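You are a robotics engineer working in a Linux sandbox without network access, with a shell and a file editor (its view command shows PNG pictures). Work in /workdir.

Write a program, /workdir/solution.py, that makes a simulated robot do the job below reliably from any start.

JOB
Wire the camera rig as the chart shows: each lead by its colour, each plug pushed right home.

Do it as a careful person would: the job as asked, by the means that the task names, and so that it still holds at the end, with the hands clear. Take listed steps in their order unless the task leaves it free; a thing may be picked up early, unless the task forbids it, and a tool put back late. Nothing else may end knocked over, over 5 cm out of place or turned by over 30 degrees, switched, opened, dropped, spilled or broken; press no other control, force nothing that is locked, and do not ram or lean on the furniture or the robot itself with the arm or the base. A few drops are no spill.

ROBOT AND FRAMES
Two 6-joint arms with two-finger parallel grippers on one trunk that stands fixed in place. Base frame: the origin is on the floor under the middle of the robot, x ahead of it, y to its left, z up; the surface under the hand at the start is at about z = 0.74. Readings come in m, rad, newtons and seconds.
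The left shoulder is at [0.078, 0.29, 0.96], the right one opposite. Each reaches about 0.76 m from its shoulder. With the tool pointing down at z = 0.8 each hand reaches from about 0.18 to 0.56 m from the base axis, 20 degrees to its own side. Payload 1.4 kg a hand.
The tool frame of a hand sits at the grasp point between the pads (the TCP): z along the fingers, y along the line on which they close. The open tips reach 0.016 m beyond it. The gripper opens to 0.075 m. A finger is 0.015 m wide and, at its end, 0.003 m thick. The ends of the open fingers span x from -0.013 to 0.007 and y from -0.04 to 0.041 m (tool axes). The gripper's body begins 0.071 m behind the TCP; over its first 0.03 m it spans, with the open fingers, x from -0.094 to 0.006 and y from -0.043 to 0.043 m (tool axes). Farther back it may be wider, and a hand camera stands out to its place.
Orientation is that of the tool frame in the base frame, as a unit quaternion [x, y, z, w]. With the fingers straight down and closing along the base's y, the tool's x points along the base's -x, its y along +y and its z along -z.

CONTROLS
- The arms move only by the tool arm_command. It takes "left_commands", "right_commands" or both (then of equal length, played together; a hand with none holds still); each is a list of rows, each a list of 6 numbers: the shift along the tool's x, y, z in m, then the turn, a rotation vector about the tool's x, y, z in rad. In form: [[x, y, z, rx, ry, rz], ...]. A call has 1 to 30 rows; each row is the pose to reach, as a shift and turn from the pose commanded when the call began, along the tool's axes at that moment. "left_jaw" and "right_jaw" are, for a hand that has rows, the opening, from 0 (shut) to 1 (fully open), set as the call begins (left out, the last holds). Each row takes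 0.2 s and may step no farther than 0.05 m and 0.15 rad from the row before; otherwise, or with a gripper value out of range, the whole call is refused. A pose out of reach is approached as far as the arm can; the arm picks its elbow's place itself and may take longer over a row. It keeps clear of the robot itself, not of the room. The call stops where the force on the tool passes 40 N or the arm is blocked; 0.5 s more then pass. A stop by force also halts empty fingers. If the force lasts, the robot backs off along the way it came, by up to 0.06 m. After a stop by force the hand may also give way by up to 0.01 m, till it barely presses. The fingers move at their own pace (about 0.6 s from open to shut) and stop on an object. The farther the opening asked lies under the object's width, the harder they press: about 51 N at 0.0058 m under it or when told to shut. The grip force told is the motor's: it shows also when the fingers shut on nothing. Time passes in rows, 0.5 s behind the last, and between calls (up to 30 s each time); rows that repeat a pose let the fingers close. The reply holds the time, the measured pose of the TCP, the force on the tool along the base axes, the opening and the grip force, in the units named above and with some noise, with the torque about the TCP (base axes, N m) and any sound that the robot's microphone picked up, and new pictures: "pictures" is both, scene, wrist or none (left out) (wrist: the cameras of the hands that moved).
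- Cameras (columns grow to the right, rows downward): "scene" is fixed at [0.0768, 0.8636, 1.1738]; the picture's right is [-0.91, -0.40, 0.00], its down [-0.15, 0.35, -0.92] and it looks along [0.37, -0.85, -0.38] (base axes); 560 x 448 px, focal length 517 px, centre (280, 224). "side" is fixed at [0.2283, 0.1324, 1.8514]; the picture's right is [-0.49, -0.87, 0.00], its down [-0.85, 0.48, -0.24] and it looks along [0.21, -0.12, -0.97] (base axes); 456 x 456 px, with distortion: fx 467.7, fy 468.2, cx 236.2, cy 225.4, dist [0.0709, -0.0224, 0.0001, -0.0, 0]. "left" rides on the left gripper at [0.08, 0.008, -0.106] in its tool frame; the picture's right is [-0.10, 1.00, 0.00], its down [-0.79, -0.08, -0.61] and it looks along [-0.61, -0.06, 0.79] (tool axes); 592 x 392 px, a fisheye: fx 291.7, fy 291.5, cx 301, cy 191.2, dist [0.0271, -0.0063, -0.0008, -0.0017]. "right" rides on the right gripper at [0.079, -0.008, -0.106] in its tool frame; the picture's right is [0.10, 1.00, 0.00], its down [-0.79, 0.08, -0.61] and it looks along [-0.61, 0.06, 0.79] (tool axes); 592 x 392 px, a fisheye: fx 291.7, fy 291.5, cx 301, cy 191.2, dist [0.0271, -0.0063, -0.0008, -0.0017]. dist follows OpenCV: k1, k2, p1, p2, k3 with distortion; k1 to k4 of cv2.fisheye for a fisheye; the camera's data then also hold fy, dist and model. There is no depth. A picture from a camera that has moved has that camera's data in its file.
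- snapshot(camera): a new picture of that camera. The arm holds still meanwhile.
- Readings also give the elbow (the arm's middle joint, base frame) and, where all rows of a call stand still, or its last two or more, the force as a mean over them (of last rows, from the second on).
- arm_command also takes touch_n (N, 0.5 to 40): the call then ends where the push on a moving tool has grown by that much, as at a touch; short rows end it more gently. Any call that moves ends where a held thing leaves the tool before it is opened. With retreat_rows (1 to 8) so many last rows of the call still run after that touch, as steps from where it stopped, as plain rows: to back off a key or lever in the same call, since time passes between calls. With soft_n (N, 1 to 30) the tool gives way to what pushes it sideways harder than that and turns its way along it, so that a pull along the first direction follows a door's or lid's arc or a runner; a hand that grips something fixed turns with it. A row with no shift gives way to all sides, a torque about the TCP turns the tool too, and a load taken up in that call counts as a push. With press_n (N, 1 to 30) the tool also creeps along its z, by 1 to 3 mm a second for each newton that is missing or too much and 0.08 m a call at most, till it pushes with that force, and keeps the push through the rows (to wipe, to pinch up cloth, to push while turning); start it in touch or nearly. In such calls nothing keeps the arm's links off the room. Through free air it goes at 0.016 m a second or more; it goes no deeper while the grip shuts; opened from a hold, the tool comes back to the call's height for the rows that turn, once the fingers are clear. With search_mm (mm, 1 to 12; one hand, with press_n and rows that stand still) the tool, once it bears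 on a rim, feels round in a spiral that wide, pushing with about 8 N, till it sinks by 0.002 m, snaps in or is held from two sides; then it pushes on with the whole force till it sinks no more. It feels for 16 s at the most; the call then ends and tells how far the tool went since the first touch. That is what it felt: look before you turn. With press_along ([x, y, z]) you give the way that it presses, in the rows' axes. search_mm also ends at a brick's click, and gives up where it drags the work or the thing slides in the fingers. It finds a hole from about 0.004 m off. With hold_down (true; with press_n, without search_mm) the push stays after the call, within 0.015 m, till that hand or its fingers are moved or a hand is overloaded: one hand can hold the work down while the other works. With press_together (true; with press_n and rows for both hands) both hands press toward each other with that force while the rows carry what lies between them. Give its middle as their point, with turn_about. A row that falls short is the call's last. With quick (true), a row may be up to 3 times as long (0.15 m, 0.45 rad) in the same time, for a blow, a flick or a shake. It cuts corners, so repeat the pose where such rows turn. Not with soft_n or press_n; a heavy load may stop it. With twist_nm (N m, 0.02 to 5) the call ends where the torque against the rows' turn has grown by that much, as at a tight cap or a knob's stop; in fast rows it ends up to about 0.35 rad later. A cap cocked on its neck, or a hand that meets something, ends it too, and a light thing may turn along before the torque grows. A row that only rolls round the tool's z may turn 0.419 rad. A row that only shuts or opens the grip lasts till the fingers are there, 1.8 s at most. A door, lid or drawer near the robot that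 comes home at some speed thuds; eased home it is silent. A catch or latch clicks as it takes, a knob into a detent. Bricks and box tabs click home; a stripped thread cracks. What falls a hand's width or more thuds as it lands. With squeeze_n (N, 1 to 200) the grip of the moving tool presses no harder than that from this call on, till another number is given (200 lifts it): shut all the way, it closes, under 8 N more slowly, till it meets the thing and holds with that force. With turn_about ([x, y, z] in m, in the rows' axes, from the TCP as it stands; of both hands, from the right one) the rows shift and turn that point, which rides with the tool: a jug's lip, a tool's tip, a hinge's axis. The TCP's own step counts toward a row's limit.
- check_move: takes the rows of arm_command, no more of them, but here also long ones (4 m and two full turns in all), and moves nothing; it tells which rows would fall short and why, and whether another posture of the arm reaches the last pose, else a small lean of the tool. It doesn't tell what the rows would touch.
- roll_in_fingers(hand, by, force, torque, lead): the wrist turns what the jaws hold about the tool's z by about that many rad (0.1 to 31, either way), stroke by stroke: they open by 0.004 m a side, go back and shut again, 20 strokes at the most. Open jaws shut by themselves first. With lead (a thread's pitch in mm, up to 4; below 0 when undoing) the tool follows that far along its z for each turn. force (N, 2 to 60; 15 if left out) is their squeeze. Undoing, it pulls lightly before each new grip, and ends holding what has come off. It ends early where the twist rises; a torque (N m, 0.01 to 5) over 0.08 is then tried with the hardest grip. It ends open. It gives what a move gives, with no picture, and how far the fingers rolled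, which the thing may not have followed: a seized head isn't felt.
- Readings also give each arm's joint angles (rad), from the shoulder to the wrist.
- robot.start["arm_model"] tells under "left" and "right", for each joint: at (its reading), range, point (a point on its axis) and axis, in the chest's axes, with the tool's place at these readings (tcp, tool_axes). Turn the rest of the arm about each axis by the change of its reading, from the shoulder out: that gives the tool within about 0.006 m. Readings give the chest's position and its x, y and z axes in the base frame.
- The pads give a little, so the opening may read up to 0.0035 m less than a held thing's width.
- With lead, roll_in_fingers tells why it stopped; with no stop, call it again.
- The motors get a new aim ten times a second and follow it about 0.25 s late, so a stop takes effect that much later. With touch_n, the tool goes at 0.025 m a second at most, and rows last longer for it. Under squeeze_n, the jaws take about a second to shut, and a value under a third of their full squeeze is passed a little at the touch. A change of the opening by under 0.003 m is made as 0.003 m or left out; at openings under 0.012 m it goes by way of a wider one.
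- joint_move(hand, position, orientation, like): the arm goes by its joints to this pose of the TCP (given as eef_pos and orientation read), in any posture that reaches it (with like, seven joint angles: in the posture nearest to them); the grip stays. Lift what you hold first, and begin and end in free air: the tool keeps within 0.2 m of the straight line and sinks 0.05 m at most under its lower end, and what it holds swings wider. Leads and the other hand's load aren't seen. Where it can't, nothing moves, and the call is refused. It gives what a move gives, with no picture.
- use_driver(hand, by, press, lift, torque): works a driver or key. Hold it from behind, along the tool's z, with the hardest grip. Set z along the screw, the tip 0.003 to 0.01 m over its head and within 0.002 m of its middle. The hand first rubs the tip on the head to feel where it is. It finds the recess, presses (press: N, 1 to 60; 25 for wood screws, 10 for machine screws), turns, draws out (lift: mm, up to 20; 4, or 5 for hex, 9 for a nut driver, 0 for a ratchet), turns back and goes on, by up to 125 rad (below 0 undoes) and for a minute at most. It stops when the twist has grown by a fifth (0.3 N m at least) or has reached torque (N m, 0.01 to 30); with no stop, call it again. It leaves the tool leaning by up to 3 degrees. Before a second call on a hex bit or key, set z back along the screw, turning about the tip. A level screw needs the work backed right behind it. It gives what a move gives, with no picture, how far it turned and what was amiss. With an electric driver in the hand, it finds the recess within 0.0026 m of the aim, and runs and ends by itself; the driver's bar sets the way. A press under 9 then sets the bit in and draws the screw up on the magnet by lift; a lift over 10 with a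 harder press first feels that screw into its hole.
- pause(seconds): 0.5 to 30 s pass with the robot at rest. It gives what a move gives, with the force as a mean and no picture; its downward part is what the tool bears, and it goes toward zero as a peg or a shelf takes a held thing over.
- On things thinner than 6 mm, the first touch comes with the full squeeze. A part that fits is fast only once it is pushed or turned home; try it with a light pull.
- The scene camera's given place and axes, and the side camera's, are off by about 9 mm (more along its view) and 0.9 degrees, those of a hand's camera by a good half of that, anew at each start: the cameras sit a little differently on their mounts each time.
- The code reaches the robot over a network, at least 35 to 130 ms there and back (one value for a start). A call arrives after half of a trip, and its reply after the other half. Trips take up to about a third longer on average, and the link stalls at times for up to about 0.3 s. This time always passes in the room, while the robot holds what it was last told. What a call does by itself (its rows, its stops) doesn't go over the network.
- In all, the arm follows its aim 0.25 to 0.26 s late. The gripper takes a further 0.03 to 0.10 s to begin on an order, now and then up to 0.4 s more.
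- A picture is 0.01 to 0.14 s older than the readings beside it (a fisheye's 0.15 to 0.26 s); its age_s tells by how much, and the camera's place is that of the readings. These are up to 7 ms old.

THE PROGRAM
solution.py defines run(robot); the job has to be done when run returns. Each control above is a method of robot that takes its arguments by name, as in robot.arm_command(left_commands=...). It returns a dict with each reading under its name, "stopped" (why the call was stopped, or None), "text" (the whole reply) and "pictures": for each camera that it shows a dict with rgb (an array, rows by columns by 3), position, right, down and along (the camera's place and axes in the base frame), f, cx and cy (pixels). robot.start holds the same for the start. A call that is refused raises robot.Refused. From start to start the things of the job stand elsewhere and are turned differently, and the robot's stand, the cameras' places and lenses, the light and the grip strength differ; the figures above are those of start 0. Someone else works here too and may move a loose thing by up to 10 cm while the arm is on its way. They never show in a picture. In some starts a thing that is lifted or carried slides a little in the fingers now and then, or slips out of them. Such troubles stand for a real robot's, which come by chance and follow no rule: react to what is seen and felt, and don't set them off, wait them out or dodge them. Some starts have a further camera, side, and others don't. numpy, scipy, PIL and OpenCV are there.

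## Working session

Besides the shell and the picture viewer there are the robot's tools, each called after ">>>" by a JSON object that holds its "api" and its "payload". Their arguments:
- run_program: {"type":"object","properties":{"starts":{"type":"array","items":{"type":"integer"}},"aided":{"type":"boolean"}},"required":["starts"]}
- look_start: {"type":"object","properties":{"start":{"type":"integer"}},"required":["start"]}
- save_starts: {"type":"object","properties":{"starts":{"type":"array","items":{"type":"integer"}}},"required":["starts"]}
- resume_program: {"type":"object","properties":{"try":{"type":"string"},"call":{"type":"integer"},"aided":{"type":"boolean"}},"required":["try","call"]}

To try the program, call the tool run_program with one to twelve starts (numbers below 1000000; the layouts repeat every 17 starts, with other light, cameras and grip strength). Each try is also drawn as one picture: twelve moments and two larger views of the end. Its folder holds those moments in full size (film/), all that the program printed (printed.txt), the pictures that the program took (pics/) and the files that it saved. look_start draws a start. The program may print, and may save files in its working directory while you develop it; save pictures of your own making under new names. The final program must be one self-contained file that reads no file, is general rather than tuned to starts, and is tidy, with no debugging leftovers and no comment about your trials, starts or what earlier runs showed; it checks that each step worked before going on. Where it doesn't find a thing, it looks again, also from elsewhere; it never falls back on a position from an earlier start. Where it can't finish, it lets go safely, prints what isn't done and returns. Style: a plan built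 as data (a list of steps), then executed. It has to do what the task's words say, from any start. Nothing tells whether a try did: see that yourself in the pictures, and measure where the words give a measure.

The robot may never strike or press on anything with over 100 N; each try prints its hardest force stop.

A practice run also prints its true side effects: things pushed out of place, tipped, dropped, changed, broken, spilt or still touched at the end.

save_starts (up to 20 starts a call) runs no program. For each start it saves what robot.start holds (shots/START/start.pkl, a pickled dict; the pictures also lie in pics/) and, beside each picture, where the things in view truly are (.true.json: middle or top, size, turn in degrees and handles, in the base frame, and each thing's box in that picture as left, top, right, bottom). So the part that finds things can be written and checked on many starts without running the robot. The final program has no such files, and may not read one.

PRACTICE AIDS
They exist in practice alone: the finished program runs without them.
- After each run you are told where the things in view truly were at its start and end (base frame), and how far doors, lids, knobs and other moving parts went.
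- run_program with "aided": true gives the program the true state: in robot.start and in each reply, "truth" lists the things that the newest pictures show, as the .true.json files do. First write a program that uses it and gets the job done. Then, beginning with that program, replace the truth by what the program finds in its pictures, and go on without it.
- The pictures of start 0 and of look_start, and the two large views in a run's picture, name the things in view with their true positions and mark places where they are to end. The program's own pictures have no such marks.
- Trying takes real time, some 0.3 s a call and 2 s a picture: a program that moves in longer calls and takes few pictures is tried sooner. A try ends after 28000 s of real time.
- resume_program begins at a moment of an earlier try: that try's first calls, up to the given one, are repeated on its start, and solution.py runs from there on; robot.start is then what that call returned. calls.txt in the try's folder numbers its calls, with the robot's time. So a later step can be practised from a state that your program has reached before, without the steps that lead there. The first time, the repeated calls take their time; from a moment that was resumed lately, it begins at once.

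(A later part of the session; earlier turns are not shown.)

```bash
cd /workdir && cat job.py
```

```text
from lib import *  #dev

# ------------------------------------------------------------------- the job

WIRING = {
    "white": ("NETWORK/LAN", "RECORDER/LAN"),
    "red": ("RECORDER/CAM A", "CAMERA A/DATA"),
    "green": ("RECORDER/CAM B", "CAMERA B/DATA"),
    "yellow": ("CAMERA A/SYNC", "TRIGGER/SYNC A"),
    "purple": ("CAMERA B/SYNC", "TRIGGER/SYNC B"),
    "black": ("TRIGGER/POWER", "SUPPLY/TRIGGER"),
    "orange": ("SUPPLY/LAMP", "LAMP/POWER"),
}
TILT = 27 * DEG
GRIP_BACK = 28 * MM
CLEAR_Z = 0.04
ON_TABLE = np.diag([0.004, 0.004, 0.0003, 0.005, 0.005, 0.2]) ** 2


class Setback(Exception):
    """A step that did not work out."""


def socket_pose(socket):
    return Pose((0, SOCKETS[socket][1] * MM, 0))


def spread_about(pose, view, sizes):
    """A covariance from sizes along and across the line of sight to pose, and about pose's axes."""
    ray = (pose.p - view.camera.p) / np.linalg.norm(pose.p - view.camera.p)
    along, across, *turns = np.array(sizes) ** 2
    spread = np.zeros((6, 6))
    spread[:3, :3] = across * np.eye(3) + (along - across) * np.outer(ray, ray)
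    spread[3:, 3:] = pose.R @ np.diag(turns) @ pose.R.T
    return spread


def slide(pose, view, axis, by):
    """pose, moved along the line of sight till its coordinate axis has changed by so much."""
    ray = pose.p - view.camera.p
    return pose.shifted(*(ray * by / ray[axis]))


def fingertip_z(tool):
    return (tool @ FINGER)[:, 2].min()


class Plug:
    """A loose plug as it was last seen."""

    def __init__(self, colour, shape, pose, score, view):
        self.colour, self.shape, self.pose, self.score = colour, shape, pose, score
        self.middle = pose @ np.array([-shape.length / 2, 0, 0])
        self.clutter = self._clutter(view)

    def _clutter(self, view):
        """The share of the room for the fingers that is taken by other things."""
        half = self.shape.width / 2
        room = np.array([(x, side * (half + y), 2.3 * MM - self.shape.height / 2)
                         for x in np.arange(-32, -15, 1.5) * MM for y in np.arange(1.5, 9, 1.0) * MM
                         for side in (1, -1)])
        uv = view.project(self.pose @ room)
        own = np.zeros_like(view.free)
        for part in self.shape.parts:
            cv2.fillConvexPoly(own, cv2.convexHull(view.project(self.pose @ part).round().astype(np.int32)), 1)
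        use = sample(np.uint8(view.free > cv2.dilate(own, np.ones((5, 5), np.uint8))), uv, cv2.INTER_NEAREST) > 0
        return float((use & (sample(view.paint, uv, cv2.INTER_NEAREST) != len(COLOURS))).mean())

    def grasp(self, pose=None, back=GRIP_BACK, tilt=TILT):
        """The tool's pose with the fingertips on the table beside the plug."""
        pose = pose or self.pose
        tool = tool_pose(pose @ np.array([-back, 0, 0]), pose.yaw, tilt)
        return tool.shifted(z=pose.p[2] - self.shape.height / 2 - fingertip_z(tool))


class Job:
    def __init__(self, robot):
        self.robot, self.front = robot, Front()
        self.hands = {side: Hand(robot, side, self.front) for side in ("left", "right")}
        self.wiring = {socket: colour for colour, ends in WIRING.items() for socket in ends}
        self.shapes = {colour: Shape(SOCKETS[socket][0]) for socket, colour in self.wiring.items()}
        self.loose, self.seated, self.setbacks = [], set(), {}
        self.working = None

    # ---- looking

    def look(self, hand, *waypoints, **options):
        return self.settle(hand, hand.move(*waypoints, look=True, **options))

    def settle(self, hand, view):
        """Places a view by the rig's lettering, with the known plugs left out."""
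        for socket in self.seated:
            view.cover(self.shapes[self.wiring[socket]], socket_pose(socket))
        if hand.load:
            view.cover(hand.load.shape, hand.tool @ hand.load.held)
        before = view.camera  #dev
        hand.sight(view)
        view.jump = dd(view.camera.minus(before))  #dev
        return view

    def missing(self, colour):
        """How many plugs of a colour are still to be plugged in."""
        return sum(self.wiring[socket] == colour for socket in self.wiring.keys() - self.seated)

    def note(self, view):
        """Brings the list of loose plugs up to date from a view of the table."""
        ground, fresh = Ground(view), []
        for colour, shape in self.shapes.items():
            for score, pose in ground.plugs(colour, shape) if self.missing(colour) else ():
                pose, _, agreeing = shape.fit(view, colour, pose, ON_TABLE, reaches=(3, 2, 1.5), nose=False)
                if ground.shows(shape, pose) and score > 0.55 and agreeing > 0.4:
                    fresh.append(Plug(colour, shape, flat_pose(pose.p, pose.yaw), score, view))
        older = [plug for plug in self.loose if not ground.shows(plug.shape, plug.pose)]
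        self.loose = []
        for plug in sorted(fresh, key=lambda plug: -plug.score) + older:
            same = [other for other in self.loose if other.colour == plug.colour]
            if len(same) < self.missing(plug.colour) and all(
                    np.linalg.norm(plug.middle - other.middle) > 0.011 for other in self.loose):
                self.loose.append(plug)
        D.keep('note', view, [(p.shape, p.pose) for p in self.loose], f"{view.patches} {view.jump} fresh", [(p.colour[:2], *(p.pose.p[:2] * 1e3).round().tolist(), round(p.pose.yaw / DEG), round(p.score, 2), round(p.clutter, 2)) for p in fresh])  #dev
        return [plug for plug in fresh if plug in self.loose]

    # ---- moving about

    def route(self, hand, goal):
        """Waypoints to goal that pass over everything on the table."""
        here = hand.tool
        rise = [here.shifted(z=CLEAR_Z - here.p[2])] if here.p[2] < CLEAR_Z - 0.005 else []
        drop = [goal.shifted(z=CLEAR_Z - goal.p[2])] if goal.p[2] < CLEAR_Z - 0.005 else []
        return rise + drop + [goal]

    def park(self, hand):
        goal = hand.base @ tool_pose((0.33, 0.42 * hand.sign, 0.97), 0, 10 * DEG)
        hand.move(*self.route(hand, goal), hold=0)

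    def use(self, side):
        """Gives the hand of a side, with the other one out of its way."""
        if self.working not in (None, side):
            self.park(self.hands[self.working])
        self.working = side
        return self.hands[side]

    # ---- steps

    def prepare(self, side):
        """Finds how the hand's camera sits, and where the rig stands."""
        hand = self.use(side)
        shots = [(self.robot.start["pictures"][side], hand.width)]
        for jaw in (0.075, 0.03):
            hand.move(tool_pose((0.38, 0.2 * hand.sign, 0.86), 0, 20 * DEG), jaw=jaw, hold=4, look=True)
            shots.append((hand.reply["pictures"][side], hand.width))
        nominal = hand.mount  #dev
        hand.mount, quality = fit_mount(shots, hand.mount)
        view = hand.view(shots[-1][0])
        found = hand.find_rig(view)
        D.keep('rig', view, [], side, 'mount', dd(hand.mount.minus(nominal)), quality, found, view.patches, pp(hand.base.inv()))  #dev
        if not found:
            raise Setback("the rig is not in view")
        for y in (0.33, 0.08):
            view = self.look(hand, tool_pose((-0.11, y * hand.sign, 0.04), 0, 25 * DEG))
            D.keep('cal', view, [], view.patches, view.jump)  #dev

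    def survey(self, side):
        hand = self.use(side)
        for y in (0.06, 0.18, 0.30, 0.42):
            goal = tool_pose((-0.17, y * hand.sign, 0.09), 0, 0)
            self.note(self.look(hand, *self.route(hand, goal), jaw=0.0))

    def side_for(self, socket):
        place = self.hands["left"].base.inv() @ socket_pose(socket).p
        return "left" if place[1] > 0 else "right"

    def cost(self, plug, socket):
        """How unpromising it is to put plug into socket next."""
        y = socket_pose(socket).p[1]
        cost = 6 * plug.clutter + 0.7 * self.setbacks.get(socket, 0) + 2 * abs(plug.middle[1] - y)
        cost += 0.3 * (self.missing(plug.colour) - 1)
        cost += 5 * (not self.hands[self.side_for(socket)].reaches(plug.grasp()))
        for other in self.loose:
            x, aside = -other.middle[0], other.middle[1] - y
            if other is not plug:
                cost += np.interp(x, (0.06, 0.12, 0.22), (2.0, 1.0, 0.3)) * np.exp(-(aside / (0.02 + 0.1 * x)) ** 2)
        for other in self.loose:
            for end in self.wiring.keys() - self.seated - {socket}:
                if other is not plug and other.colour == plug.colour == self.wiring[end]:
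                    cost += 0.8 * ((plug.middle[1] - other.middle[1]) * (y - socket_pose(end).p[1]) < 0)
        for other in self.seated:
            aside = plug.middle[1] - socket_pose(other).p[1]
            cost += 3 * (plug.middle[0] > -0.065 and abs(aside) < 0.03)
        return cost

    def inspect(self, hand, plug):
        """Looks at a plug from close by; gives it as it is found there."""
        for yaw in np.clip(plug.pose.yaw, -1, 1) * np.array([1, 0.5, 0]):
            goal = tool_pose((min(plug.middle[0], -0.05) - 0.015, plug.middle[1], CLEAR_Z), yaw, 12 * DEG)
            if hand.reaches(goal):
                break
        fresh = self.note(self.look(hand, *self.route(hand, goal), jaw=0.05))
        near = [other for other in fresh
                if other.colour == plug.colour and np.linalg.norm(other.middle - plug.middle) < 0.025]
        if not near:
            self.loose = [other for other in self.loose if other is not plug]
            raise Setback("the plug is not where it was")
        return min(near, key=lambda other: np.linalg.norm(other.middle - plug.middle))

    def pick(self, hand, plug):
        """Lowers the fingers round a plug till they touch the table, and shuts them."""
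        shape, pose = plug.shape, plug.pose
        jaw = shape.width + (0.011 if plug.clutter < 0.02 else 0.007)
        room = (jaw - shape.width) / 2

        def sight_plug(view, pose, depth):
            spread = spread_about(pose, view, (depth, 0.004, 0.01, 0.01, 0.1))
            pose, _, agreeing = shape.fit(view, plug.colour, pose, spread, nose=False)
            D.keep('pick', view, [(shape, pose)], view.patches, view.jump, 'plug', pp(pose), round(agreeing, 2), 'off', dd(hand.tool.minus(plug.grasp(pose))), hand.force)  #dev
            if agreeing < 0.4:
                raise Setback("the plug is not under the hand")
            miss = hand.tool.minus(plug.grasp(pose))
            return flat_pose(pose.p, pose.yaw), pose.R.T @ miss[:3], miss[5]

        for _ in range(4):
            view = self.look(hand, plug.grasp(pose).shifted(z=0.022), jaw=jaw)
            pose, miss, turn = sight_plug(view, pose, 0.004)
            if abs(miss[1]) < 0.004 and abs(miss[0]) < 0.01 and abs(turn) < 5 * DEG:
                break
        for attempt in range(4):
            goal = plug.grasp(pose)
            view = self.look(hand, goal.shifted(z=0.012 if attempt == 0 else 0.005), goal.shifted(z=-0.004),
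                             slow=1, press=np.zeros(6))
            pose, miss, turn = sight_plug(view, pose, 0.004)
            if miss[2] > 0.003:
                continue
            pose, miss, turn = sight_plug(view, slide(pose, view, 2, miss[2]), 0.0002)
            if abs(miss[1]) < room and -0.004 < miss[0] < 0.002 and abs(turn) < 5 * DEG:
                break
        else:
            raise Setback("the fingers do not get down beside the plug")
        view = self.settle(hand, hand.send([hand.aim] * 6, jaw=0.0, look=True))
        pose, miss, turn = sight_plug(view, slide(pose, view, 2, hand.tool.minus(plug.grasp(pose))[2]), 0.0002)
        D.say('width', hand.width, hand.reply[hand.side + '_grasp_force'])  #dev
        if not -0.003 < hand.width - shape.width < 0.0005:
            raise Setback("the grip is not on the plug alone")
        plug.held, hand.load = hand.tool.inv() @ pose, plug
        self.loose.remove(plug)

    def check_grip(self, hand, view):
        """Measures anew how the plug sits in the fingers."""
        plug = hand.load
        if hand.width < plug.shape.width - 0.004:
            hand.load = None
            raise Setback("the plug slipped out")
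        expected = hand.tool @ plug.held
        spread = spread_about(expected, view, (0.0002, 0.002, 0.01, 0.06, 0.02))
        pose, _, agreeing = plug.shape.fit(view, plug.colour, expected, spread, reaches=(4, 3, 2, 1.5, 1.5), nose=False)
        D.keep('grip', view, [(plug.shape, pose)], view.patches, view.jump, 'change', dd(pose.minus(expected)), round(agreeing, 2), hand.width, 'plug', pp(pose), D.truth(hand, plug.colour))  #dev
        if agreeing < 0.4:
            raise Setback("the plug has shifted in the fingers")
        plug.held = hand.tool.inv() @ pose

    def insert(self, hand, socket):
        plug, hole = hand.load, socket_pose(socket)
        shape = plug.shape

        def tool_for(depth, aside=(0, 0)):
            return hole.shifted(depth - shape.nose, *aside) @ plug.held.inv()

        def nose():
            return hand.tool @ plug.held @ np.array([shape.nose, 0, 0]) - hole.p

        view = self.look(hand, *self.route(hand, tool_for(-0.016)), tool_for(-0.009, (0, -0.002)), slow=1)
        self.check_grip(hand, view)
        newton = hand.lead_for(np.array([1.0, 0, 0]), hole.p)
        bias = np.zeros(2)
        for aside in MM * np.array([(0, 0), (0, 0), (0, 0), (0, 1.2), (0, -1.2), (1.2, 0), (-1.2, 0), (0, 0),
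                                    (0, 2.2), (0, -2.2), (2.2, 0), (-2.2, 0)]):
            back = [tool_for(-0.004, nose()[1:])] if nose()[0] > -0.003 else []
            view = self.look(hand, *back, tool_for(-0.006, aside - bias), tool_for(0.001, aside - bias),
                             slow=3, press=2 * newton)
            raw = nose()  #dev
            plug.held = hand.tool.inv() @ slide(hand.tool @ plug.held, view, 0, -nose()[0])
            miss = nose()[1:] - aside
            D.keep('peck', view, [(shape, hand.tool @ plug.held)], view.patches, view.jump, 'aside', aside * 1e3, 'raw', raw * 1e3, 'nose', nose() * 1e3, hand.force, D.truth(hand, plug.colour))  #dev
            bias += 0.4 * np.clip(miss, -0.002, 0.002)
            if abs(miss).max() > 0.0018:
                continue
            for forces in ((4, 7, 9, 9), (12, 16, 20, 20, 12, 5, 5), (9, 13, 19, 26, 26, 13, 5, 5), (9, 13, 22, 32, 32, 13, 5, 5)):
                rest = hand.joints_for(hand.tool) - hand.sag
                view = self.settle(hand, hand.send([rest + force * newton for force in forces], quick=True, look=True))
                depth = nose()[0]
                D.keep('push', view, [(shape, hand.tool @ plug.held)], max(forces), view.patches, view.jump, 'nose', nose() * 1e3, pp(hand.tool @ plug.held)[3:], hand.force, D.truth(hand, plug.colour), hand.heard, hand.stopped)  #dev
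                if "snap" in hand.heard or "click" in hand.heard or depth > shape.nose - 0.001:
                    return
                if depth < 0.0008:
                    break
            hand.send([hand.aim + (rest - hand.aim) * share for share in (0.4, 0.8, 1)])
        raise Setback("the plug does not go in")

    def release(self, hand):
        """Takes the strain off the arm, opens the fingers and lifts them clear."""
        plug, hand.load = hand.load, None
        rest = hand.motors - hand.sag
        hand.send([hand.aim + (rest - hand.aim) * share for share in (0.5, 0.9, 0.9)])
        hand.send([hand.motors - hand.sag] * 3, jaw=plug.shape.width + 0.012)
        hand.move(hand.tool.shifted(-0.004, 0, 0.02), hand.tool.shifted(-0.01, 0, CLEAR_Z - hand.tool.p[2]), hold=0)

    def recover(self, hand):
        """Lets go of whatever is held, on the table, and lifts the hand."""
        if hand.load:
            here, plug = hand.tool, hand.load
            hand.move(here.shifted(x=min(0, -0.06 - here.p[0])), slow=1)
            goal = plug.pose @ plug.held.inv()
            hand.move(*self.route(hand, goal.shifted(z=0.008)), goal, slow=1, press=np.zeros(6))
            self.release(hand)
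            self.loose.append(plug)
        else:
            hand.send([hand.motors - hand.sag] * 3, jaw=max(hand.width, 0.028))
            hand.move(hand.tool.shifted(z=max(0, CLEAR_Z - hand.tool.p[2])), hold=0)

    def connect(self, plug, socket):
        hand = self.use(self.side_for(socket))
        D.say('=====', plug.colour, socket, hand.side, pp(plug.pose), 'sag', hand.sag * 1e3, 'drag', hand.drag * 1e3)  #dev
        try:
            self.pick(hand, self.inspect(hand, plug))
            self.insert(hand, socket)
            self.release(hand)
            self.seated.add(socket)
        except Setback as setback:
            print(f"{socket}: {setback}")
            self.setbacks[socket] = self.setbacks.get(socket, 0) + 1
            self.recover(hand)
        y = np.mean([other.middle[1] for other in self.loose if other.colour == plug.colour] + [plug.middle[1]])
        y = hand.sign * max(hand.sign * y, -0.02)
        self.note(self.look(hand, tool_pose((-0.16, y, 0.08), 0, 0), jaw=0.0))

    def wire(self):
        for _ in range(30):
            choices = [(self.cost(plug, socket), socket, plug) for plug in self.loose
                       for socket, colour in self.wiring.items()
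                       if colour == plug.colour and socket not in self.seated and self.setbacks.get(socket, 0) < 3]
            if not choices:
                break
            _, socket, plug = min(choices, key=lambda choice: choice[:2])
            self.connect(plug, socket)


def run(robot):
    job = Job(robot)
    for side in ("right", "left"):
        job.prepare(side)
        job.survey(side)
    job.wire()
    for hand in job.hands.values():
        job.park(hand)
    print("not done:", sorted(job.wiring.keys() - job.seated))
```

```bash
cd /workdir && cat build.py dev.py rp.py; ls; ls runs
```

```text
"""python build.py [dev [RUN N] | final] -> solution.py"""
import sys
def source(dev):
    job=open('/workdir/job.py').read().split('\n')[1:]
    lines=open('/workdir/lib.py').read().rstrip('\n').split('\n')+['']+job
    if dev: return '\n'.join(lines)
    return '\n'.join(l for l in lines if not l.endswith('#dev'))
if __name__=='__main__':
    if sys.argv[1]=='final': out=source(False)
    else:
        old=f",{int(sys.argv[2])},{int(sys.argv[3])}" if len(sys.argv)>2 else ''
        out=source(True)+f"\nimport sys; sys.path.insert(0,'/workdir')\nfrom dev import D,pp,dd,harness\n_run=run\ndef run(robot): harness(_run,robot{old})\n"
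    open('/workdir/solution.py','w').write(out)
"""Development helpers: recorder, replay, debug views."""
import pickle, glob, os, sys, time, json
import numpy as np, cv2
from scipy.spatial.transform import Rotation
np.set_printoptions(suppress=True,linewidth=250,precision=1,floatmode='fixed')
def pp(P): return np.r_[P.p*1000,np.degrees(Rotation.from_matrix(P.R).as_rotvec())]
def dd(d): return np.r_[d[:3]*1000,np.degrees(d[3:])]
def notes(r): return [l for l in r['text'].split('\n') if not l.startswith(('left_','right_','chest','t:','left joints','right joints'))]
def pack(r):
    r=dict(r); r['pictures']={k:{**p,'rgb':cv2.imencode('.png',p['rgb'],[cv2.IMWRITE_PNG_COMPRESSION,1])[1]} for k,p in r.get('pictures',{}).items()}
    return r
def unpack(r):
    r=dict(r); r['pictures']={k:{**p,'rgb':cv2.imdecode(p['rgb'],1)} for k,p in r['pictures'].items()}
    return r
def rundir(n): return glob.glob(f'/workdir/runs/{int(n):03d}_*')[0]
def load(n): return pickle.load(open(rundir(n)+'/log.pkl','rb'))
class Rec:
    """Records calls; replays the first n calls of an earlier run before it goes live."""
    def __init__(s,robot,run=None,n=0):
        s.r=robot; s.log=[]; s.old=[]; s.t=0
        s.Refused=robot.Refused if robot else RuntimeError
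        if run is None: s.start=robot.start
        else:
            st,log=load(run); s.start=unpack(st); s.old=log[:n]
    def __getattr__(s,n):
        def g(**k):
            i=len(s.log)
            if i<len(s.old):
                m,k0,r=s.old[i]; assert m==n,(i,m,n); s.log.append(s.old[i]); r=unpack(r)
            else:
                if s.r is None: raise EOFError
                r=getattr(s.r,n)(**k); s.log.append((n,k,pack(r)))
            s.t=r.get('t',s.t); s.last=r
            if r.get('stopped') or r.get('heard') or 'short' in r['text']: print(f'   [{len(s.log)}] !!',n,notes(r))
            return r
        return g
    def save(s):
        pickle.dump((pack(s.start),s.log),open('log.pkl','wb'))
class D:
    robot=None; views=[]; store=False
    @classmethod
    def say(c,*a): print(f'[{len(c.robot.log)}]',*a)
    @classmethod
    def keep(c,tag,view,plugs,*a):
        c.say(tag,*a)
        if c.store and c.store(len(c.robot.log),tag): c.views.append((len(c.robot.log),tag,view,list(plugs)))
    @classmethod
    def truth(c,hand,colour):
        return [(t['centre'],t.get('yaw'),t.get('tilt')) for t in hand.reply.get('truth',[]) if t['name']==colour+' plug' and t['centre'][2]>.76]
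def show(view,plugs=(),scale=2,crop=None,front=None,mask=False,rot=True):
    im=np.clip(view.rgb*1.25,0,255).astype(np.uint8)
    if mask: im[view.open==0]//=2
    im=cv2.resize(im,None,fx=scale,fy=scale,interpolation=cv2.INTER_CUBIC)
    def dots(uv,c,r=0):
        for u in (uv+.5)*scale-.5:
            if np.isfinite(u).all() and abs(u).max()<1e4: cv2.circle(im,(round(u[0]),round(u[1])),r,c,-1)
    for shape,pose in plugs:
        if (view.camera.inv()@pose.p)[2]>.02: dots(view.project(shape.outline(view,pose)[1]),(0,255,255))
    if front is not None: dots(view.project(front.points),(255,0,0),1)
    if crop is not None:
        x0,y0,x1,y1=[int(c*scale) for c in crop]; im=im[max(y0,0):y1,max(x0,0):x1]
    return np.ascontiguousarray(np.rot90(im,2)) if rot else im
def harness(run,robot,old=None,n=0):
    D.robot=Rec(robot,old,n)
    try: run(D.robot)
    finally:
        if robot is not None: D.robot.save()
"""python rp.py RUN "[calls]" [crop] [scale] [cols]: replays a run with its own code and draws views"""
import sys, io, contextlib
from dev import *
from mont import mont
def replay(run,want,upto=10**6,quiet=True,src=None):
    g={'__name__':'x'}; exec(compile(src or open(rundir(run)+'/solution.py').read(),'sol','exec'),g)
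    D.store=want; D.views=[]
    try:
        with contextlib.redirect_stdout(io.StringIO() if quiet else sys.stdout): harness(g['_run'],None,run,upto)
    except EOFError as e:
        tb=e.__traceback__
        while tb:
            if 'job' in tb.tb_frame.f_locals: g['JOB']=tb.tb_frame.f_locals['job']
            tb=tb.tb_next
    return g
if __name__=='__main__':
    idx=eval(sys.argv[2]); crop=eval(sys.argv[3]) if len(sys.argv)>3 else None
    sc=float(sys.argv[4]) if len(sys.argv)>4 else (2.5 if crop else 1)
    g=replay(sys.argv[1],lambda i,t:i in idx,max(idx)); F=g['Front']()
    V=list({i:(i,t,v,p) for i,t,v,p in D.views}.values())
    mont([show(v,p,sc,crop,front=F) for i,t,v,p in V],int(sys.argv[5]) if len(sys.argv)>5 else 3,'v/a.png',[f'{i} {t}' for i,t,v,p in V])
__pycache__
build.py
dev.py
job.py
lib.py
mont.py
old
pics
plot.py
rp.py
runs
shots
solution.py
start0
t1.py
v
002_start0
003_start0
004_start0
005_start0
006_start0
006_start1
007_start0
007_start1
008_start0
009_start0
010_start0
011_start0
012_start0
013_start0
014_start0
015_start0
016_start0
017_start0
```

```bash
cd /workdir && sed -n 328,515p lib.py
```

```text
            lens, (points, directions) = Lens(picture), finger_outline(width)
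            uv = lens.pixels(mount.inv() @ points)
            along = lens.pixels(mount.inv() @ (points + 1e-4 * directions)) - uv
            inward = along[:, ::-1] * [1, -1] / np.linalg.norm(along, axis=1)[:, None]
            offset, strength = find_edges(picture["rgb"][..., 2].astype(np.float32), uv, inward, reach)
            slopes = -np.einsum("ni,nik->nk", inward, lens.motion_slopes(mount, points, mount.p))
            w = (strength > 3) / (1 + (offset / (0.02 * reach ** 2 + 0.1 * reach)) ** 2) / 0.2 ** 2
            normal += slopes.T @ (w[:, None] * slopes)
            pull -= slopes.T @ (w * offset)
        mount = mount.nudged(-np.linalg.solve(normal, pull))
    return mount, float(((strength > 3) & (abs(offset) < 0.6)).mean())


# ------------------------------------------------------------------ pictures

TABLE_RGB = np.array([63.0, 90.0, 110.0])
# colour of a lead: its RGB where the table reads TABLE_RGB, and a mix of RGB that brings it out
PAINTS = {
    "white": ((164, 162, 147), (1.0, 0.0, 0.0)),
    "red": ((138, 46, 37), (1.0, -1.0, 0.0)),
    "green": ((48, 102, 57), (-0.5, 1.0, -0.6)),
    "yellow": ((148, 122, 29), (0.5, 0.5, -0.8)),
    "purple": ((70, 47, 88), (0.6, -1.0, 0.45)),
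    "black": ((40, 42, 41), (0.0, -0.3, -0.5)),
    "orange": ((170, 93, 38), (0.9, 0.0, -0.6)),
}
COLOURS = list(PAINTS)


def table_colour(rgb):
    """The median colour of the bluish table top in a picture, or None."""
    soft = cv2.GaussianBlur(rgb.astype(np.float32) + 1, (0, 0), 1.5)[::3, ::3]
    red, blue = np.log(soft[..., 0] / soft[..., 1]), np.log(soft[..., 2] / soft[..., 1])
    table = (abs(red + 0.36) < 0.17) & (abs(blue - 0.21) < 0.14) & (soft[..., 1] > 35)
    return np.median(soft[table], 0) if table.sum() > 1500 else None


class View:
    """A hand camera's picture, balanced on the table's colour, with the gripper masked out."""

    def __init__(self, picture, mount, width, table):
        self.lens, self.camera, self.sighted = Lens(picture), None, False
        self.rgb = picture["rgb"].astype(np.float32) * np.float32(TABLE_RGB / table)
        self.gray = cv2.cvtColor(self.rgb, cv2.COLOR_RGB2GRAY)
        rows, columns = self.gray.shape
        self.free = np.zeros((rows, columns), np.uint8)
        cv2.circle(self.free, tuple(int(c) for c in self.lens.centre), 320, 1, -1)
        self.free[[0, -1]] = self.free[:, [0, -1]] = 0
        palm = cv2.convexHull(self.project(PALM, mount).astype(np.float32))[:, 0]
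        finger = np.vstack([FINGER, FINGER_ROOT])
        for corners in [palm] + [self.project(finger_points(finger, width, side), mount) for side in (1, -1)]:
            cv2.fillPoly(self.free, [corners.round().astype(np.int32)], 0)
        self.free = cv2.erode(self.free, np.ones((5, 5), np.uint8))
        self.open, self._paint = self.free.copy(), None

    def cover(self, shape, pose):
        """Marks what a plug at pose hides."""
        for part in shape.parts:
            seen = self.camera.inv() @ (pose @ part)
            if seen[:, 2].min() > 0.02:
                hull = cv2.convexHull(self.lens.pixels(seen).round().astype(np.int32))
                cv2.fillConvexPoly(self.open, hull, 0)
                cv2.polylines(self.open, [hull], True, 0, 7)

    def project(self, points, camera=None):
        return self.lens.pixels((camera or self.camera).inv() @ points)

    @property
    def paint(self):
        """For each pixel the index of the lead colour that it shows; len(COLOURS) for the table."""
        if self._paint is None:
            soft = cv2.GaussianBlur(self.rgb, (0, 0), 0.7) + 1
            samples = np.array([PAINTS[c][0] for c in COLOURS] + [TABLE_RGB], np.float32)
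            samples /= np.linalg.norm(samples, axis=1)[:, None]
            paint = (soft @ samples.T).argmax(2).astype(np.uint8)
            white, black = COLOURS.index("white"), COLOURS.index("black")
            neutral = (paint == white) | (paint == black)
            paint[neutral] = np.where(soft[..., 1][neutral] > 75, white, black)
            block = np.ones((3, 3), np.uint8)
            core = cv2.morphologyEx(np.uint8(paint == black), cv2.MORPH_OPEN, block[:2, :2])
            paint[(cv2.dilate(core, block) > 0) & (paint == len(COLOURS)) & (soft[..., 1] < 75)] = black
            self._paint = paint
        return self._paint


# ----------------------------------------------------------------- the plugs

# body length, width, height, rounding; boot length and end diameters; nose length, width, height (mm)
SHAPES = {
    "lan": (32, 17, 14, 2, 13, 8.5, 4.8, 11, 11.8, 8),
    "usb": (32, 17, 12, 2, 12, 8.3, 4.9, 8, 12, 4.5),
    "jack": (32, 13, 13, 0.8, 13, 8.6, 4.8, 12.5, 3.5, 3.5),
    "dc": (32, 13, 13, 0.8, 13, 8.6, 4.8, 8.5, 5.5, 5.5),
}


def ring(x, diameter, n=28):
    a = np.arange(n) * 2 * np.pi / n
    return np.c_[np.full(n, x), diameter / 2 * np.cos(a), diameter / 2 * np.sin(a)]


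class Shape:
    """A kind of plug as three convex parts; its origin is the shoulder, x runs along the nose."""

    def __init__(self, kind, size=None):
        length, width, height, r, boot, d0, d1, nose, nose_w, nose_h = np.array(size or SHAPES[kind]) * MM
        self.kind, self.round = kind, kind in ("jack", "dc")
        self.length, self.width, self.height, self.nose, self.boot = length, width, height, nose, boot
        signs = np.array(list(itertools.product((-1, 1), repeat=3)))
        if self.round:
            profile = ((0, 2), (0.3, 0.6), (1, 0))
            body = np.vstack([ring(x, width - cut * r) for inset, cut in profile
                              for x in (-inset * r, inset * r - length)])
            tip = np.vstack([ring(0, nose_w, 16), ring(nose, nose_w, 16)])
        else:
            bulges = np.array(list(itertools.product((0.0, 1.0), repeat=3))[1:])
            corner = np.array([length, width, height]) / 2 - r + r * bulges / np.linalg.norm(bulges, axis=1)[:, None]
            body = (signs[:, None] * corner).reshape(-1, 3) - [length / 2, 0, 0]
            tip = signs * np.array([nose, nose_w, nose_h]) / 2 + [nose / 2, 0, 0]
        self.parts = [body, np.vstack([ring(-length, d0), ring(-length - boot, d1)]), tip]

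    def lying(self, x, y, yaw):
        return flat_pose((x, y, TABLE_Z + self.height / 2), yaw)

    def outline(self, view, pose, step=1.5):
        """Part numbers, points and outward normals along the silhouette."""
        hulls = []
        for part in self.parts:
            uv = view.project(pose @ part)
            order = cv2.convexHull(uv.astype(np.float32), returnPoints=False)[:, 0]
            corners = uv[order]
            sides = np.roll(corners, -1, 0) - corners
            lengths = np.linalg.norm(sides, axis=1) + 1e-9
            normals = sides[:, ::-1] * [1, -1] / lengths[:, None]
            normals *= np.sign(((corners - corners.mean(0)) * normals).sum())
            hulls.append((part[order], corners, sides, lengths, normals))
        found = []
        for k, (points, corners, sides, lengths, normals) in enumerate(hulls):
            run = np.r_[0, np.cumsum(lengths)]
            at = np.arange(step / 2, run[-1], step)
            i = np.searchsorted(run, at) - 1
            share = ((at - run[i]) / lengths[i])[:, None]
            uv, ahead = corners[i] + share * sides[i], np.roll(points, -1, 0)
            keep = np.ones(len(at), bool) if k != 1 else points[i, 0] != ahead[i, 0]
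            for m, other in enumerate(hulls):
                if m != k and (k, m) != (0, 2):
                    keep &= ((uv[:, None] - other[1]) * other[4]).sum(2).max(1) > 1.0
            local = points[i] + share * (ahead[i] - points[i])
            found.append(np.c_[np.full(len(at), k), local, normals[i]][keep])
        found = np.vstack(found)
        return found[:, 0].astype(int), pose @ found[:, 1:4], found[:, 4:]

    def fit(self, view, colour, expected, spread, reaches=(6, 4, 3, 2, 1.5, 1.5), start=None, nose=True):
        """The plug's pose, its covariance and the share of its outline that agrees."""
        pose, prior = start or expected, np.linalg.inv(spread)
        covariance, agreeing = spread, 0.0
        contrast = view.rgb @ np.float32(PAINTS[colour][1])
        for reach in reaches:
            part, points, normals = self.outline(view, pose)
            uv = view.project(points)
            use = (sample(view.free, uv, cv2.INTER_NEAREST) > 0) if len(uv) else np.zeros(0, bool)
            use &= (part < 2) | (nose and reach <= 2)
            if use.sum() < 15:
                return expected, spread, 0.0
            part, points, normals, uv = part[use], points[use], normals[use], uv[use]
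            offset, strength = find_edges(contrast, uv, normals, reach)
            if (part == 2).any():
                offset[part == 2], strength[part == 2] = find_edges(view.rgb, uv[part == 2], normals[part == 2], reach)
            slopes = np.einsum("ni,nik->nk", normals, view.lens.motion_slopes(view.camera, points, pose.p))
            step, trust = np.zeros(6), np.clip((strength - 2) / 6, 0, 1)
            for tolerance in (reach, reach / 2, max(0.4, reach / 4)):
                w = trust / (1 + ((offset - slopes @ step) / tolerance) ** 2) ** 2 / 0.6 ** 2
                covariance = np.linalg.inv(slopes.T @ (w[:, None] * slopes) + prior)
                step = covariance @ (slopes.T @ (w * offset) - prior @ pose.minus(expected))
            pose = pose.nudged(step)
            agreeing = float(((abs(offset - slopes @ step) < 0.8) & (strength > 2.5))[part < 2].mean())
        return pose, covariance, agreeing


class Ground:
    """A view laid flat, a millimetre to the cell, at the height of the lying plugs' axes."""

    LEVEL = TABLE_Z + 6.5 * MM

    def __init__(self, view):
        self.view, eye = view, view.camera.p
        self.xs, self.ys = np.arange(-450, 39) * MM, eye[1] + np.arange(-339, 339) * MM
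        grid = np.stack(np.broadcast_arrays(self.xs[None], self.ys[:, None], self.LEVEL), -1)
```

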